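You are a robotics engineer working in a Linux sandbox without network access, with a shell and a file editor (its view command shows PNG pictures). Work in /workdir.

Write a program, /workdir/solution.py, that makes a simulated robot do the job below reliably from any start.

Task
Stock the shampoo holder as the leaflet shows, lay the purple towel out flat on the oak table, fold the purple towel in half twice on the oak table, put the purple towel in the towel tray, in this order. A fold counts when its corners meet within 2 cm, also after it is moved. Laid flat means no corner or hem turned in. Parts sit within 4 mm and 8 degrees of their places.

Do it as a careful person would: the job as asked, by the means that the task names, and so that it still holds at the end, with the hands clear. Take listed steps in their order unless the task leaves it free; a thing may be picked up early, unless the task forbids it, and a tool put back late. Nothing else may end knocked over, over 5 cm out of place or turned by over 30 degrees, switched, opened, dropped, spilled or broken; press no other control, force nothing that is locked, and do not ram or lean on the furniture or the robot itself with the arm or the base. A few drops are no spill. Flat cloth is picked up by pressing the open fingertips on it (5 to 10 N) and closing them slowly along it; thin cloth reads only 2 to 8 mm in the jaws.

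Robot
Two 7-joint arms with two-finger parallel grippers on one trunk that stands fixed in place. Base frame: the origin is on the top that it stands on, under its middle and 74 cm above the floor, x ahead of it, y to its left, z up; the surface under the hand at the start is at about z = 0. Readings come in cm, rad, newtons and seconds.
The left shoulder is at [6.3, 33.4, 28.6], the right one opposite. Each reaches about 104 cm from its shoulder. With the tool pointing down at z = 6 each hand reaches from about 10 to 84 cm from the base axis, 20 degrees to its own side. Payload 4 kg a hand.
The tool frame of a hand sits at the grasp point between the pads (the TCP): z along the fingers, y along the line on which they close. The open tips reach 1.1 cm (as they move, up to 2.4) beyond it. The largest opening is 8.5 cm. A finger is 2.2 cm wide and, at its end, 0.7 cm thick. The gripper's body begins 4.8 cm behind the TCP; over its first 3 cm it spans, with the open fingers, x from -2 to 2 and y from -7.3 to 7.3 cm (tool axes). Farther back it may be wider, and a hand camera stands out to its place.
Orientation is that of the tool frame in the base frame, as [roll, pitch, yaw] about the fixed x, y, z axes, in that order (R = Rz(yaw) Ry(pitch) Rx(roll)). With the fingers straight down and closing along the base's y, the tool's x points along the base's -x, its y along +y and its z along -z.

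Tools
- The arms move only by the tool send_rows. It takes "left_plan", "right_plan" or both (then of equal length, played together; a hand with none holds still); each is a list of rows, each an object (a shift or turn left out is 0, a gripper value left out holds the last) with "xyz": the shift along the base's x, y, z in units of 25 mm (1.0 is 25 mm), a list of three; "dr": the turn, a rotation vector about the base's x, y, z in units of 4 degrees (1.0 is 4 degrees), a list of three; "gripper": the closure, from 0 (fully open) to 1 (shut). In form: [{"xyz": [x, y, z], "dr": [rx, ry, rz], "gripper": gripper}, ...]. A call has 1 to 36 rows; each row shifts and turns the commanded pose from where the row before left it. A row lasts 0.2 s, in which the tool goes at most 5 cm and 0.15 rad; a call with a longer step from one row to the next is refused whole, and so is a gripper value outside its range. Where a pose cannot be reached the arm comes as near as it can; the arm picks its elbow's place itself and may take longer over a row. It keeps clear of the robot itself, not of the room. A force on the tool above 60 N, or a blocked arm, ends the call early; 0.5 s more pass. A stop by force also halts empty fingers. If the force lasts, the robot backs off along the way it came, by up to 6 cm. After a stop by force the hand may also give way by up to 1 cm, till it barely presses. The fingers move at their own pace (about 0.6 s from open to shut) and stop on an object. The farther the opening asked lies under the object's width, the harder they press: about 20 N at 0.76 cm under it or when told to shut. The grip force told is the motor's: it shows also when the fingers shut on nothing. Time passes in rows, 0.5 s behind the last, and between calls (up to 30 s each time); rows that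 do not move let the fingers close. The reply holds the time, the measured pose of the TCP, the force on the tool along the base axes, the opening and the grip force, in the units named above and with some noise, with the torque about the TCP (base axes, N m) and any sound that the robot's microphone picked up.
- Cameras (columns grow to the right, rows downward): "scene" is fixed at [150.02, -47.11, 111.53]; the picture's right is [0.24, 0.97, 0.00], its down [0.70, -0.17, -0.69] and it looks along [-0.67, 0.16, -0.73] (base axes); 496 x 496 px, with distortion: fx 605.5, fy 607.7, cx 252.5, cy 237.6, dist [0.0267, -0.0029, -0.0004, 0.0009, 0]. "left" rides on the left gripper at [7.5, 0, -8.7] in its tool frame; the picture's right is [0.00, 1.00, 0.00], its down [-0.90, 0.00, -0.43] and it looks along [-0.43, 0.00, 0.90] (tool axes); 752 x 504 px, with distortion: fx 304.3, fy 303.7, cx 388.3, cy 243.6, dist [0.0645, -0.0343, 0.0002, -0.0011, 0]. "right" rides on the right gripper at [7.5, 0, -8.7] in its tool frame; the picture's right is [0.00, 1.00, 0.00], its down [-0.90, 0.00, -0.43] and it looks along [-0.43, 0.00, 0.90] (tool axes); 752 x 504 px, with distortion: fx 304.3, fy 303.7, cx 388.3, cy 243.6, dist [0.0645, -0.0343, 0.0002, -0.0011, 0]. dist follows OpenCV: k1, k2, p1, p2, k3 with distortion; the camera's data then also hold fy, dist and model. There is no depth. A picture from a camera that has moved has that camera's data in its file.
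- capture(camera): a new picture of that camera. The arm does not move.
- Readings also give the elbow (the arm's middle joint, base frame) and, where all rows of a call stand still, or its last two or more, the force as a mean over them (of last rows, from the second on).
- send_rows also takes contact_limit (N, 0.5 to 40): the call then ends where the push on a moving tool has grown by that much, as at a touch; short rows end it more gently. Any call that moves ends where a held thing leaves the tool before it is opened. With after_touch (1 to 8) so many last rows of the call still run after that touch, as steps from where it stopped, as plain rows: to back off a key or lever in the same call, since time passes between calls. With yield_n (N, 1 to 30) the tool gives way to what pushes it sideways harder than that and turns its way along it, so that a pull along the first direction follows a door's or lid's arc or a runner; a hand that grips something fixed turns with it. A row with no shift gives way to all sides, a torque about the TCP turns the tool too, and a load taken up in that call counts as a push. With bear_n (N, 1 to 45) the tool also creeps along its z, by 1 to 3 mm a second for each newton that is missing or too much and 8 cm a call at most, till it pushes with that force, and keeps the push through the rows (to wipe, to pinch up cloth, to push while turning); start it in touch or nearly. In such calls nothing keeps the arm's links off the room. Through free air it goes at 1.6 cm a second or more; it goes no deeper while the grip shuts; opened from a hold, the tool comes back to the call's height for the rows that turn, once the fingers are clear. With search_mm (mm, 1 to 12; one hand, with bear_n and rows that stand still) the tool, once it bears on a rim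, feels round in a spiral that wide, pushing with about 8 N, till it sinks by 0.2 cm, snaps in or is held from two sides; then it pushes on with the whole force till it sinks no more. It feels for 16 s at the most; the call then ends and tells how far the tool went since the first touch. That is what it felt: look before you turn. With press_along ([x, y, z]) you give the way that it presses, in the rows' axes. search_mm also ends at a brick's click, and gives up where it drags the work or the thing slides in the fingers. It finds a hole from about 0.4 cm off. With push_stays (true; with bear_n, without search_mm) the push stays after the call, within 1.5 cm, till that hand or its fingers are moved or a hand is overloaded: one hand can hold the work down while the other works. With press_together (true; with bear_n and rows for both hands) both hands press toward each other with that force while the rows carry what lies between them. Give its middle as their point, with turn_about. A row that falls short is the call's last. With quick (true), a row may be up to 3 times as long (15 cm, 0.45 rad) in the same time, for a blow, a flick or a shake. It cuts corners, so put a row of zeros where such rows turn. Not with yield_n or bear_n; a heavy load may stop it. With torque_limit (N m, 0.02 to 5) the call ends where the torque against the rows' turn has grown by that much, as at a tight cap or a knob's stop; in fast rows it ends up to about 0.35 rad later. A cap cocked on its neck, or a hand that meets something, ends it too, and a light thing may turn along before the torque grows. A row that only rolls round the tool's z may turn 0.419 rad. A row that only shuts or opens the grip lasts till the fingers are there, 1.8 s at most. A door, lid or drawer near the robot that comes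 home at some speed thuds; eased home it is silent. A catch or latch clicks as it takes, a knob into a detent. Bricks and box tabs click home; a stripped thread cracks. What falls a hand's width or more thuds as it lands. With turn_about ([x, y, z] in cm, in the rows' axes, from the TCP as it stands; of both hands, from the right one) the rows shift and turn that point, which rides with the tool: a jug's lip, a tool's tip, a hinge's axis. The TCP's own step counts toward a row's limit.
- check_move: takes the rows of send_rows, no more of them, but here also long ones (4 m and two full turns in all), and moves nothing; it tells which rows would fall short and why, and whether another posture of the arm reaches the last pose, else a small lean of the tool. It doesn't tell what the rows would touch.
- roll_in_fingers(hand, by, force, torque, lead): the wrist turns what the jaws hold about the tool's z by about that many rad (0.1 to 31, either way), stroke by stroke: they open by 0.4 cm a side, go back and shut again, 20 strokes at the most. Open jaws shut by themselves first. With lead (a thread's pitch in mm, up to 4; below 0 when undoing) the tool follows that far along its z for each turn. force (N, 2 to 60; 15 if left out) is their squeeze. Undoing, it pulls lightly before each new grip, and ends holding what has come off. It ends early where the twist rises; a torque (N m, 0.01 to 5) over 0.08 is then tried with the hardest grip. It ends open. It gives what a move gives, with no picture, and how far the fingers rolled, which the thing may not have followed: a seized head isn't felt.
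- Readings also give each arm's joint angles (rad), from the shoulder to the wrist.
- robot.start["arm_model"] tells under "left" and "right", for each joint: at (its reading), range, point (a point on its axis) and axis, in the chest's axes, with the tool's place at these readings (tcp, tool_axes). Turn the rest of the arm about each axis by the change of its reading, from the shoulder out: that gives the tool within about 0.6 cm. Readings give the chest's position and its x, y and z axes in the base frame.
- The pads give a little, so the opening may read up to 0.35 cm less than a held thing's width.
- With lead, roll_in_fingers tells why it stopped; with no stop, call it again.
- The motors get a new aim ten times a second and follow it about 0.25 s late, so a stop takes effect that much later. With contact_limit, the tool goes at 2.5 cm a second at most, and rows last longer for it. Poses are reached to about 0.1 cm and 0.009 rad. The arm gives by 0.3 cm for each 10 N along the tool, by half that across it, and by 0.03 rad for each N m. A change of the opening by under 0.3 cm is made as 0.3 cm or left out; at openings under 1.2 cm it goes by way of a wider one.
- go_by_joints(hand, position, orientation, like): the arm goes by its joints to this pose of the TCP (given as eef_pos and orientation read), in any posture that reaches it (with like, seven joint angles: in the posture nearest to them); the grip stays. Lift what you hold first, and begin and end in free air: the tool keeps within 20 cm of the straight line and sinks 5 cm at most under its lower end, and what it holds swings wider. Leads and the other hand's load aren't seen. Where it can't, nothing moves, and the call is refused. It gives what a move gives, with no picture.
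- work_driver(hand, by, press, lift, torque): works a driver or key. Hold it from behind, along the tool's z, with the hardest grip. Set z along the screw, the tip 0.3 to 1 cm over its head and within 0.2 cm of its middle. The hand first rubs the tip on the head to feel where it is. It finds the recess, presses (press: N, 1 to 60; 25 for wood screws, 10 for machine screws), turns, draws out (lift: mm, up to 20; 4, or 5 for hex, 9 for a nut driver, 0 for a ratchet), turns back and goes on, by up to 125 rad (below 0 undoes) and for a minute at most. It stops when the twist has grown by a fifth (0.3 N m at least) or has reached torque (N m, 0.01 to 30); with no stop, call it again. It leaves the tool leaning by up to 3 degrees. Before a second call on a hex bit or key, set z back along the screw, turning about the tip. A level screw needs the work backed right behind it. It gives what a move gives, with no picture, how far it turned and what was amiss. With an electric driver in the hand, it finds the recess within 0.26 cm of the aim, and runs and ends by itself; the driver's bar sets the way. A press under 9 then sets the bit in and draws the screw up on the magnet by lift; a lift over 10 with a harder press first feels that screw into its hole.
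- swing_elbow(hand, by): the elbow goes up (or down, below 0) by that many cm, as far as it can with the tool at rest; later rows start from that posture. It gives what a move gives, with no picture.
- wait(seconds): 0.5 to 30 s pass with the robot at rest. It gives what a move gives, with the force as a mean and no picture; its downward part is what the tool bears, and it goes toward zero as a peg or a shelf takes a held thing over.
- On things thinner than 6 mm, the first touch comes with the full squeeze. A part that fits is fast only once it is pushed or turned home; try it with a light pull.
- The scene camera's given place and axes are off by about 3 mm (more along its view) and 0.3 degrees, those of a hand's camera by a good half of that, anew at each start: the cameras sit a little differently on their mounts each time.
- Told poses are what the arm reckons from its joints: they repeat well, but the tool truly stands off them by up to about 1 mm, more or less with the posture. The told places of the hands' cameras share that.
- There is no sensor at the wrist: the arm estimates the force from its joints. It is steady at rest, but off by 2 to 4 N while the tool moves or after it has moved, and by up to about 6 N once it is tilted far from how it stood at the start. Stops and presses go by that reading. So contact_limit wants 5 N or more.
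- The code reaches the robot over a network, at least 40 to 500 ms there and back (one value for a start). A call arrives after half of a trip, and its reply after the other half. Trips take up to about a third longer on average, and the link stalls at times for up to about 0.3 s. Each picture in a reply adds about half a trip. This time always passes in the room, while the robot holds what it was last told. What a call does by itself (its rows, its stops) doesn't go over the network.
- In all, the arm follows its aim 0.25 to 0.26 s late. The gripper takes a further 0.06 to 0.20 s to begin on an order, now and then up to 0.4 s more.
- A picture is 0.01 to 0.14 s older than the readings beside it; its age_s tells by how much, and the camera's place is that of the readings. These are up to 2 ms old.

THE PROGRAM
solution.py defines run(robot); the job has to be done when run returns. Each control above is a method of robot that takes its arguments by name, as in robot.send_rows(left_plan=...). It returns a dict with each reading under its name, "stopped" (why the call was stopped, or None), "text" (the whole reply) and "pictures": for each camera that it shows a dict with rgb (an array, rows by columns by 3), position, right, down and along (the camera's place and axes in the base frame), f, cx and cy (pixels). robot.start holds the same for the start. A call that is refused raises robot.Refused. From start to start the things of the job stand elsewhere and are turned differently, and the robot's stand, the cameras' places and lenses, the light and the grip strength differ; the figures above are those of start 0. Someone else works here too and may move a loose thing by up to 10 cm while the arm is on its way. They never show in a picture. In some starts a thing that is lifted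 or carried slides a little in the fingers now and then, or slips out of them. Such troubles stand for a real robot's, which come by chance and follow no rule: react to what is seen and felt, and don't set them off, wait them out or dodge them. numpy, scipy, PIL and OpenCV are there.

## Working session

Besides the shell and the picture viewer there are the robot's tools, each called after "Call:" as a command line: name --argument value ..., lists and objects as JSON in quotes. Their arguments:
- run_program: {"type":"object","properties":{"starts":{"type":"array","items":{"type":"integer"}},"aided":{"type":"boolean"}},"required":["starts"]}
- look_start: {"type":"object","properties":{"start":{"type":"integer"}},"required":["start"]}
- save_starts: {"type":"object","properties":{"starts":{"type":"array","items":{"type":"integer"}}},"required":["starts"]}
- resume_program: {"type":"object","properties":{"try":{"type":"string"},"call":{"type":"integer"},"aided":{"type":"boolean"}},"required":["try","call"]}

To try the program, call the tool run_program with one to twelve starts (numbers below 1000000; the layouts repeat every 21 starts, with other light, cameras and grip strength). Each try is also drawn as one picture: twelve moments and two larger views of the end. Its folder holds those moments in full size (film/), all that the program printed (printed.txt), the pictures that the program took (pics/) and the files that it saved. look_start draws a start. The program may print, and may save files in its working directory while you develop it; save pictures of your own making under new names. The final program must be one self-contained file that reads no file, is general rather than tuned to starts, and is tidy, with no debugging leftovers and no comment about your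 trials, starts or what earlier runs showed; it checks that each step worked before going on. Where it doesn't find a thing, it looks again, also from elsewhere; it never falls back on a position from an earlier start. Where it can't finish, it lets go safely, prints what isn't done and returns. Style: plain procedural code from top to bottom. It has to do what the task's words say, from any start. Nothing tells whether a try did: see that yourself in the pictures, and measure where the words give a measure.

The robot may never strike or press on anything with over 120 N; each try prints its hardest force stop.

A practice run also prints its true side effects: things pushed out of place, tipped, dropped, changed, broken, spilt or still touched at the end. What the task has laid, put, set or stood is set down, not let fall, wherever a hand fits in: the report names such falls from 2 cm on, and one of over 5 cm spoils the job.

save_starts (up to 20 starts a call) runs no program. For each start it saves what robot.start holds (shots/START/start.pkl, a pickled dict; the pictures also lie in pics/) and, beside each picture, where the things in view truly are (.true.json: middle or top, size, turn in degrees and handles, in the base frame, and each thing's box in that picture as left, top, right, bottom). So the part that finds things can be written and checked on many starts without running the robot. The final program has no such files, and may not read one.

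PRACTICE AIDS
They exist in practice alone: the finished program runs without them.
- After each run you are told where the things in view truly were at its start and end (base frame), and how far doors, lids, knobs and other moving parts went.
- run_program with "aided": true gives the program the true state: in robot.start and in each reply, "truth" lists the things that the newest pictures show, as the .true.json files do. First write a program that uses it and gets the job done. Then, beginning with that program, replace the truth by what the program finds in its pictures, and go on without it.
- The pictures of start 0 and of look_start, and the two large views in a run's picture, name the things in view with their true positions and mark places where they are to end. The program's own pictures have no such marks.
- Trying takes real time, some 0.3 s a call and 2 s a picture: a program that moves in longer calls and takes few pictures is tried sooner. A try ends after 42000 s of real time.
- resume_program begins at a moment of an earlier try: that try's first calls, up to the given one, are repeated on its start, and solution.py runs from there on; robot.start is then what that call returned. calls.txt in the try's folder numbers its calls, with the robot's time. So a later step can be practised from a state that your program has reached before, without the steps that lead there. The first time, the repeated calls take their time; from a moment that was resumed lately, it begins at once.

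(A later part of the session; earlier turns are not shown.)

Call:
run_program --starts '[75,76,77,79,80,81,82,84,85,87,90,93]' --aided true

```text
start 75: the program ran to its end; ended at 538 s after 287 calls; force stops 0; side effects: none; picture: runs/026_start75/film.png
truly, at the start (base frame, cm): shampoo holder middle [49.7, -35.6, 1.5], turned -96.0 degrees; small shampoo bottle middle [50.4, -16.1, 5.8], turned -6.0 degrees; small rinse bottle middle [67.3, -37.8, 5.8], turned -93.0 degrees; scalp tonic bottle middle [86.1, -24.5, 5.8], turned 149.0 degrees; small mask tub middle [67.5, -27.4, 2.1], turned 160.0 degrees; scalp brush middle [62.9, -52.2, 2.4], turned -82.0 degrees; purple towel middle [61.7, -3.5, 2.1], its own corners [[64.2, -1.7, 0.3], [71.9, -8.1, 1.2], [70.1, -8.3, 4.8], [45.5, -8.7, 0.7]], 29% lying open; oak table top [49.7, -1.0, 0.0], turned 90.0 degrees; towel tray top [68.0, 35.5, 0.5], turned 90.0 degrees; shampoo holder leaflet middle [28.3, -25.3, 13.3], turned 96.0 degrees; towel tray middle [68.0, 35.5, 1.1], turned 90.0 degrees
truly, at the end (base frame, cm): shampoo holder middle [49.7, -35.6, 1.5], turned -96.0 degrees; small shampoo bottle middle [53.9, -30.1, 6.6], turned -21.0 degrees; small rinse bottle middle [53.3, -35.9, 6.6], turned -47.0 degrees; scalp tonic bottle middle [52.6, -41.9, 6.6], turned -166.0 degrees; small mask tub middle [47.2, -31.3, 2.9], turned 70.0 degrees; scalp brush middle [46.5, -39.1, 3.2], turned 68.0 degrees; purple towel middle [67.0, 35.7, 1.9], its own corners [[77.2, 41.0, 1.3], [77.1, 41.2, 0.7], [68.2, 40.6, 2.5], [78.0, 42.4, 2.0]], 25% lying open; oak table top [49.7, -1.0, 0.0], turned 90.0 degrees; towel tray top [68.0, 35.5, 0.5], turned 90.0 degrees; shampoo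 holder leaflet middle [28.3, -25.3, 13.3], turned 96.0 degrees

start 76: the program ran to its end; ended at 542 s after 260 calls; force stops 0; side effects: none; picture: runs/026_start76/film.png
truly, at the start (base frame, cm): shampoo holder middle [51.8, -18.1, 1.5], turned -31.0 degrees; small shampoo bottle middle [74.7, -21.3, 5.8], turned 55.0 degrees; small rinse bottle middle [65.0, -33.8, 5.8], turned 133.0 degrees; scalp tonic bottle middle [58.0, -1.1, 5.8], turned -32.0 degrees; small mask tub middle [67.5, -46.6, 2.1], turned -95.0 degrees; scalp brush middle [70.4, -10.6, 2.4], turned 153.0 degrees; purple towel middle [61.2, 14.9, 2.1], its own corners [[64.0, 16.2, 0.3], [70.8, 10.0, 1.8], [69.2, 9.5, 4.8], [44.6, 10.6, 0.7]], 30% lying open; oak table top [49.8, 9.0, 0.0], turned 90.0 degrees; towel tray top [68.0, 45.5, 0.5], turned 90.0 degrees; shampoo holder leaflet middle [26.7, -9.9, 13.3], turned 97.0 degrees
truly, at the end (base frame, cm): shampoo holder middle [51.8, -18.1, 1.5], turned -31.0 degrees; small shampoo bottle middle [48.6, -12.0, 6.6], turned -64.0 degrees; small rinse bottle middle [53.7, -15.2, 6.6], turned -107.0 degrees; scalp tonic bottle middle [58.7, -18.3, 6.6], turned 118.0 degrees; small mask tub middle [47.0, -18.6, 2.9], turned -50.0 degrees; scalp brush middle [53.7, -22.8, 3.2], turned -132.0 degrees; purple towel middle [67.3, 46.5, 1.7], its own corners [[76.6, 39.7, 1.0], [76.6, 40.8, 0.7], [76.9, 39.4, 2.7], [78.3, 39.3, 0.7]], 28% lying open; oak table top [49.8, 9.0, 0.0], turned 90.0 degrees; towel tray top [68.0, 45.5, 0.5], turned 90.0 degrees

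start 77: the program ran to its end; ended at 825 s after 438 calls; force stops 0; side effects: none; picture: runs/026_start77/film.png
truly, at the start (base frame, cm): shampoo holder middle [49.3, -36.4, 1.5], turned -130.0 degrees; small shampoo bottle middle [46.3, -20.5, 5.8], turned -17.0 degrees; small rinse bottle middle [56.7, -19.2, 5.8], turned 105.0 degrees; scalp tonic bottle middle [69.3, -34.8, 5.8], turned 162.0 degrees; small mask tub middle [63.7, -25.8, 2.1], turned -153.0 degrees; scalp brush middle [76.0, -29.7, 2.4], turned 150.0 degrees; purple towel middle [30.8, -12.0, 2.2], its own corners [[32.0, -9.1, 0.3], [40.9, -9.1, 2.9], [40.0, -10.5, 4.4], [20.3, -26.2, 0.8]], 30% lying open; oak table top [28.8, -22.1, 0.0], turned 135.0 degrees; towel tray top [15.9, 16.6, 0.5], turned 135.0 degrees; shampoo holder leaflet middle [34.2, -57.1, 13.3], turned 124.0 degrees; towel tray middle [15.9, 16.6, 1.1], turned 135.0 degrees
truly, at the end (base frame, cm): shampoo holder middle [49.3, -36.4, 1.5], turned -130.0 degrees; small shampoo bottle middle [55.8, -34.2, 6.6], turned -47.0 degrees; small rinse bottle middle [51.9, -38.7, 6.6], turned 106.0 degrees; scalp tonic bottle middle [48.1, -43.2, 6.6], turned 178.0 degrees; small mask tub middle [49.5, -31.4, 2.9], turned 57.0 degrees; scalp brush middle [44.3, -37.4, 3.2], turned -76.0 degrees; purple towel middle [34.1, -1.5, 1.7], its own corners [[16.4, -5.4, 0.4], [31.3, -7.7, 1.3], [49.5, -6.0, 0.3], [32.2, -5.8, 0.2]], 38% lying open; towel tray top [15.9, 16.6, 0.5], turned 135.0 degrees; shampoo holder leaflet middle [34.2, -57.1, 13.3], turned 124.0 degrees; towel tray middle [15.9, 16.6, 1.1], turned 135.0 degrees

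start 79: the program ran to its end; ended at 855 s after 392 calls; force stops 0; side effects: none; picture: runs/026_start79/film.png
truly, at the start (base frame, cm): shampoo holder middle [46.1, -33.5, 1.5], turned -36.0 degrees; small shampoo bottle middle [79.8, -48.6, 5.8], turned 54.0 degrees; small rinse bottle middle [63.6, -35.4, 5.8], turned 128.0 degrees; scalp tonic bottle middle [59.7, -20.9, 5.8], turned 178.0 degrees; small mask tub middle [73.2, -22.8, 2.1], turned -41.0 degrees; scalp brush middle [79.0, -38.9, 2.4], turned -123.0 degrees; purple towel middle [37.6, -15.7, 2.2], its own corners [[38.6, -12.7, 0.3], [48.3, -13.3, 1.7], [47.3, -15.5, 4.7], [25.8, -28.4, 0.8]], 28% lying open; oak table top [28.8, -22.1, 0.0], turned 135.0 degrees; shampoo holder leaflet middle [34.2, -59.4, 13.3], turned 129.0 degrees; towel tray middle [15.9, 16.6, 1.1], turned 135.0 degrees
truly, at the end (base frame, cm): shampoo holder middle [46.1, -33.5, 1.5], turned -36.0 degrees; small shampoo bottle middle [43.4, -27.1, 6.6], turned 99.0 degrees; small rinse bottle middle [48.3, -30.6, 6.6], turned -126.0 degrees; scalp tonic bottle middle [53.2, -34.1, 6.6], turned -91.0 degrees; small mask tub middle [41.3, -33.4, 2.9], turned -131.0 degrees; scalp brush middle [47.5, -38.1, 3.2], turned -33.0 degrees; purple towel middle [32.5, -8.9, 1.2], its own corners [[32.3, -14.1, 5.2], [14.8, -25.7, 0.3], [36.5, 9.6, 0.3], [51.7, -0.2, 0.3]], 46% lying open; oak table top [28.8, -22.1, 0.0], turned 135.0 degrees; towel tray top [15.9, 16.6, 0.5], turned 135.0 degrees; shampoo holder leaflet middle [34.2, -59.4, 13.3], turned 129.0 degrees; towel tray middle [15.9, 16.6, 1.1], turned 135.0 degrees

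start 80: the program ran to its end; ended at 520 s after 301 calls; force stops 0; side effects: none; picture: runs/026_start80/film.png
truly, at the start (base frame, cm): shampoo holder middle [59.2, -43.9, 1.5], turned 17.0 degrees; small shampoo bottle middle [84.6, -35.4, 5.8], turned -161.0 degrees; small rinse bottle middle [70.8, -20.9, 5.8], turned -116.0 degrees; scalp tonic bottle middle [81.2, -25.8, 5.8], turned -43.0 degrees; small mask tub middle [53.8, -19.9, 2.1], turned -89.0 degrees; scalp brush middle [75.8, -49.0, 2.4], turned -22.0 degrees; purple towel middle [39.3, -10.7, 2.1], its own corners [[40.5, -8.2, 0.3], [50.1, -10.2, 2.3], [48.8, -10.6, 5.2], [28.0, -23.7, 0.8]], 30% lying open; oak table top [28.8, -22.1, 0.0], turned 135.0 degrees; shampoo holder leaflet middle [34.3, -57.8, 13.3], turned 130.0 degrees
truly, at the end (base frame, cm): shampoo holder middle [59.2, -43.9, 1.5], turned 17.0 degrees; small shampoo bottle middle [52.5, -42.3, 6.6], turned 49.0 degrees; small rinse bottle middle [58.2, -40.6, 6.6], turned 35.0 degrees; scalp tonic bottle middle [64.0, -38.9, 6.6], turned 167.0 degrees; small mask tub middle [56.4, -47.9, 2.9], turned -43.0 degrees; scalp brush middle [63.8, -45.7, 3.2], turned 38.0 degrees; purple towel middle [16.5, 16.8, 1.7], its own corners [[13.4, 4.3, 1.8], [14.4, 5.3, 2.4], [13.9, 6.1, 0.7], [13.7, 5.1, 1.3]], 26% lying open; oak table top [28.8, -22.1, 0.0], turned 135.0 degrees; towel tray top [15.9, 16.6, 0.5], turned 135.0 degrees; shampoo holder leaflet middle [34.3, -57.8, 13.3], turned 130.0 degrees

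start 81: the program ran to its end; ended at 602 s after 303 calls; force stops 0; side effects: none; picture: runs/026_start81/film.png
truly, at the start (base frame, cm): shampoo holder middle [58.5, -46.9, 1.5], turned -14.0 degrees; small shampoo bottle middle [52.6, -29.7, 5.8], turned -66.0 degrees; small rinse bottle middle [71.4, -17.2, 5.8], turned -135.0 degrees; scalp tonic bottle middle [48.1, -20.5, 5.8], turned -157.0 degrees; small mask tub middle [57.5, -8.9, 2.1], turned -178.0 degrees; scalp brush middle [76.1, -32.7, 2.4], turned 74.0 degrees; purple towel middle [36.4, -10.1, 2.0], its own corners [[38.9, -8.8, 0.3], [48.5, -11.6, 3.7], [44.6, -15.1, 3.6], [19.3, -13.9, 0.7]], 30% lying open; oak table top [28.8, -22.1, 0.0], turned 135.0 degrees; towel tray top [15.9, 16.6, 0.5], turned 135.0 degrees; shampoo holder leaflet middle [34.3, -54.0, 13.3], turned 136.0 degrees
truly, at the end (base frame, cm): shampoo holder middle [57.8, -47.0, 1.5], turned -15.0 degrees; small shampoo bottle middle [53.0, -41.9, 6.6], turned -82.0 degrees; small rinse bottle middle [58.7, -43.5, 6.6], turned -15.0 degrees; scalp tonic bottle middle [64.5, -45.0, 6.6], turned -52.0 degrees; small mask tub middle [53.3, -48.7, 2.9], turned -148.0 degrees; scalp brush middle [60.8, -50.8, 3.2], turned -31.0 degrees; purple towel middle [16.2, 16.8, 1.7], its own corners [[13.9, 5.1, 1.2], [13.3, 5.1, 0.7], [14.9, 7.0, 3.2], [11.9, 4.7, 1.5]], 26% lying open; oak table top [28.8, -22.1, 0.0], turned 135.0 degrees; towel tray top [15.9, 16.6, 0.5], turned 135.0 degrees; shampoo holder leaflet middle [34.3, -54.0, 13.3], turned 136.0 degrees

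start 82: the program ran to its end; ended at 844 s after 473 calls; force stops 0; side effects: none; picture: runs/026_start82/film.png
truly, at the start (base frame, cm): shampoo holder middle [60.0, -21.3, 1.5], turned 177.0 degrees; small shampoo bottle middle [76.0, -16.2, 5.8], turned -100.0 degrees; small rinse bottle middle [74.4, -27.1, 5.8], turned 44.0 degrees; scalp tonic bottle middle [67.9, 0.2, 5.8], turned 43.0 degrees; small mask tub middle [69.7, -39.3, 2.1], turned 120.0 degrees; scalp brush middle [85.6, -22.8, 2.4], turned -139.0 degrees; purple towel middle [63.3, 19.8, 2.1], its own corners [[66.5, 21.6, 0.3], [73.1, 15.6, 2.9], [71.1, 14.3, 4.4], [46.1, 16.3, 0.8]], 29% lying open; oak table top [54.8, 14.0, 0.0], turned 90.0 degrees; towel tray top [73.0, 50.5, 0.5], turned 90.0 degrees; shampoo holder leaflet middle [37.0, -15.0, 13.3], turned 87.0 degrees
truly, at the end (base frame, cm): shampoo holder middle [60.0, -21.3, 1.5], turned 177.0 degrees; small shampoo bottle middle [65.8, -25.3, 6.6], turned -54.0 degrees; small rinse bottle middle [59.8, -25.0, 6.6], turned 59.0 degrees; scalp tonic bottle middle [53.9, -24.6, 6.6], turned 12.0 degrees; small mask tub middle [64.0, -18.8, 2.9], turned 12.0 degrees; scalp brush middle [56.2, -18.3, 3.2], turned 101.0 degrees; purple towel middle [71.8, 51.1, 1.7], its own corners [[83.9, 56.5, 0.8], [82.9, 56.3, 2.6], [80.9, 55.8, 0.7], [82.3, 55.2, 1.0]], 27% lying open; oak table top [54.8, 14.0, 0.0], turned 90.0 degrees; towel tray top [73.0, 50.5, 0.5], turned 90.0 degrees

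start 84: the program ran to its end; ended at 881 s after 494 calls; force stops 0; side effects: none; picture: runs/026_start84/film.png
truly, at the start (base frame, cm): shampoo holder middle [52.1, -43.3, 1.5], turned 18.0 degrees; small shampoo bottle middle [47.0, -20.2, 5.8], turned -91.0 degrees; small rinse bottle middle [83.6, -37.1, 5.8], turned -33.0 degrees; scalp tonic bottle middle [71.3, -24.8, 5.8], turned -2.0 degrees; small mask tub middle [71.7, -48.1, 2.1], turned 42.0 degrees; scalp brush middle [57.2, -13.7, 2.4], turned 52.0 degrees; purple towel middle [29.9, -10.4, 2.1], its own corners [[32.3, -7.9, 0.3], [40.0, -11.4, 2.7], [38.8, -13.5, 4.5], [15.0, -20.2, 0.8]], 31% lying open; oak table top [28.8, -22.1, 0.0], turned 135.0 degrees; towel tray top [15.9, 16.6, 0.5], turned 135.0 degrees; shampoo holder leaflet middle [34.9, -60.6, 13.3], turned 129.0 degrees; towel tray middle [15.9, 16.6, 1.1], turned 135.0 degrees
truly, at the end (base frame, cm): shampoo holder middle [52.1, -43.3, 1.5], turned 18.0 degrees; small shampoo bottle middle [45.3, -41.7, 6.6], turned -122.0 degrees; small rinse bottle middle [50.9, -39.8, 6.6], turned 147.0 degrees; scalp tonic bottle middle [56.7, -38.2, 6.6], turned -38.0 degrees; small mask tub middle [49.2, -47.2, 2.9], turned 162.0 degrees; scalp brush middle [56.6, -44.8, 3.2], turned 143.0 degrees; purple towel middle [16.6, 16.9, 1.7], its own corners [[13.9, 6.3, 0.7], [13.7, 5.4, 1.3], [12.9, 4.6, 1.8], [13.3, 5.9, 3.0]], 27% lying open; oak table top [28.8, -22.1, 0.0], turned 135.0 degrees; towel tray top [15.9, 16.6, 0.5], turned 135.0 degrees; towel tray middle [15.9, 16.6, 1.1], turned 135.0 degrees

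start 85: the program ran to its end; ended at 513 s after 291 calls; force stops 0; side effects: none; picture: runs/026_start85/film.png
truly, at the start (base frame, cm): shampoo holder middle [50.1, -29.2, 1.5], turned -70.0 degrees; small shampoo bottle middle [71.2, -28.0, 5.8], turned 10.0 degrees; small rinse bottle middle [64.3, -33.6, 5.8], turned 174.0 degrees; scalp tonic bottle middle [46.9, -13.5, 5.8], turned 113.0 degrees; small mask tub middle [64.9, -45.0, 2.1], turned -85.0 degrees; scalp brush middle [76.7, -3.6, 2.4], turned -68.0 degrees; purple towel middle [64.3, 11.5, 2.1], its own corners [[67.2, 12.3, 0.3], [72.4, 5.2, 2.8], [70.3, 4.5, 4.1], [46.3, 11.0, 0.7]], 31% lying open; oak table top [49.8, 9.0, 0.0], turned 90.0 degrees; towel tray top [68.0, 45.5, 0.5], turned 90.0 degrees
truly, at the end (base frame, cm): shampoo holder middle [50.1, -29.2, 1.5], turned -70.0 degrees; small shampoo bottle middle [51.5, -22.5, 6.6], turned 25.0 degrees; small rinse bottle middle [53.5, -28.1, 6.6], turned -111.0 degrees; scalp tonic bottle middle [55.6, -33.6, 6.6], turned 158.0 degrees; small mask tub middle [46.0, -26.6, 2.9], turned -70.0 degrees; scalp brush middle [48.8, -34.1, 3.2], turned -8.0 degrees; purple towel middle [66.7, 45.6, 1.7], its own corners [[78.3, 51.6, 1.3], [77.1, 51.3, 2.9], [75.6, 50.8, 0.7], [76.3, 52.4, 1.2]], 27% lying open; oak table top [49.8, 9.0, 0.0], turned 90.0 degrees; towel tray top [68.0, 45.5, 0.5], turned 90.0 degrees; shampoo holder leaflet middle [27.8, -25.0, 13.3], turned 94.0 degrees

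start 87: the program ran to its end; ended at 928 s after 456 calls; force stops 0; side effects: none; picture: runs/026_start87/film.png
truly, at the start (base frame, cm): shampoo holder middle [46.1, -39.5, 1.5], turned -41.0 degrees; small shampoo bottle middle [38.5, -26.0, 5.8], turned -22.0 degrees; small rinse bottle middle [59.9, -26.4, 5.8], turned -144.0 degrees; scalp tonic bottle middle [61.8, -13.5, 5.8], turned 25.0 degrees; small mask tub middle [66.1, -19.6, 2.1], turned 158.0 degrees; scalp brush middle [80.1, -25.4, 2.4], turned -63.0 degrees; purple towel middle [42.6, -11.5, 2.1], its own corners [[45.6, -9.1, 0.3], [53.1, -13.6, 3.4], [51.7, -15.4, 4.5], [27.6, -20.3, 0.7]], 29% lying open; oak table top [28.8, -22.1, 0.0], turned 135.0 degrees; towel tray top [15.9, 16.6, 0.5], turned 135.0 degrees; shampoo holder leaflet middle [37.4, -62.4, 13.3], turned 127.0 degrees; towel tray middle [15.9, 16.6, 1.1], turned 135.0 degrees
truly, at the end (base frame, cm): shampoo holder middle [46.1, -39.5, 1.5], turned -41.0 degrees; small shampoo bottle middle [43.9, -32.9, 6.6], turned -37.0 degrees; small rinse bottle middle [48.4, -36.8, 6.6], turned -53.0 degrees; scalp tonic bottle middle [52.9, -40.7, 6.6], turned 70.0 degrees; small mask tub middle [41.1, -39.2, 2.9], turned -27.0 degrees; scalp brush middle [47.1, -44.2, 3.2], turned -4.0 degrees; purple towel middle [32.5, -8.9, 0.8], its own corners [[27.7, -18.3, 0.3], [15.8, -27.6, 0.3], [34.2, -8.5, 0.3], [48.2, 11.1, 1.3]], 68% lying open; towel tray top [15.9, 16.6, 0.5], turned 135.0 degrees; shampoo holder leaflet middle [37.4, -62.4, 13.3], turned 127.0 degrees; towel tray middle [15.9, 16.6, 1.1], turned 135.0 degrees

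start 90: the program ran to its end; ended at 633 s after 347 calls; force stops 0; side effects: none; picture: runs/026_start90/film.png
truly, at the start (base frame, cm): shampoo holder middle [56.6, -16.7, 1.5], turned -129.0 degrees; small shampoo bottle middle [83.9, -24.4, 5.8], turned 129.0 degrees; small rinse bottle middle [46.7, -34.1, 5.8], turned -74.0 degrees; scalp tonic bottle middle [76.5, -29.5, 5.8], turned -37.0 degrees; small mask tub middle [62.8, -33.1, 2.1], turned -77.0 degrees; scalp brush middle [74.3, -39.1, 2.4], turned -149.0 degrees; purple towel middle [66.2, 6.5, 2.1], its own corners [[69.6, 7.5, 0.3], [74.8, 0.0, 3.2], [72.4, -1.0, 4.5], [49.1, 8.1, 0.7]], 29% lying open; oak table top [49.8, 4.0, 0.0], turned 90.0 degrees; towel tray top [68.0, 40.5, 0.5], turned 90.0 degrees; shampoo holder leaflet middle [31.5, -19.6, 13.3], turned 90.0 degrees; towel tray middle [68.0, 40.5, 1.1], turned 90.0 degrees
truly, at the end (base frame, cm): shampoo holder middle [56.4, -16.7, 1.5], turned -130.0 degrees; small shampoo bottle middle [63.0, -14.2, 6.6], turned 39.0 degrees; small rinse bottle middle [59.2, -18.9, 6.6], turned -90.0 degrees; scalp tonic bottle middle [55.4, -23.6, 6.6], turned -15.0 degrees; small mask tub middle [56.7, -11.6, 2.9], turned -167.0 degrees; scalp brush middle [51.8, -17.6, 3.2], turned 137.0 degrees; purple towel middle [66.8, 40.9, 1.9], its own corners [[77.5, 45.4, 0.7], [77.3, 46.5, 1.4], [78.3, 47.3, 1.6], [74.5, 46.2, 3.2]], 28% lying open; oak table top [49.8, 4.0, 0.0], turned 90.0 degrees; towel tray top [68.0, 40.5, 0.5], turned 90.0 degrees

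start 93: the program ran to its end; ended at 623 s after 306 calls; force stops 0; side effects: none; picture: runs/026_start93/film.png
truly, at the start (base frame, cm): shampoo holder middle [55.1, -7.7, 1.5], turned -173.0 degrees; small shampoo bottle middle [80.9, -20.1, 5.8], turned 145.0 degrees; small rinse bottle middle [68.6, -23.3, 5.8], turned 115.0 degrees; scalp tonic bottle middle [64.9, -34.2, 5.8], turned 108.0 degrees; small mask tub middle [68.9, -1.9, 2.1], turned -178.0 degrees; scalp brush middle [77.1, -29.9, 2.4], turned 63.0 degrees; purple towel middle [61.9, 10.1, 2.0], its own corners [[65.4, 10.2, 0.3], [67.9, 2.0, 2.8], [66.5, 2.3, 4.6], [45.0, 14.5, 0.8]], 31% lying open; oak table top [49.8, 14.0, 0.0], turned 90.0 degrees; towel tray top [68.0, 50.5, 0.5], turned 90.0 degrees; towel tray middle [68.0, 50.5, 1.1], turned 90.0 degrees
truly, at the end (base frame, cm): shampoo holder middle [55.1, -7.7, 1.5], turned -173.0 degrees; small shampoo bottle middle [61.4, -10.6, 6.6], turned 85.0 degrees; small rinse bottle middle [55.6, -11.4, 6.6], turned -110.0 degrees; scalp tonic bottle middle [49.7, -12.1, 6.6], turned -102.0 degrees; small mask tub middle [58.7, -4.3, 2.9], turned 62.0 degrees; scalp brush middle [50.9, -5.3, 3.2], turned -87.0 degrees; purple towel middle [68.1, 50.6, 1.7], its own corners [[77.9, 44.5, 2.4], [79.8, 44.5, 1.6], [78.2, 44.4, 1.2], [77.9, 45.1, 0.7]], 26% lying open; oak table top [49.8, 14.0, 0.0], turned 90.0 degrees; towel tray top [68.0, 50.5, 0.5], turned 90.0 degrees
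```

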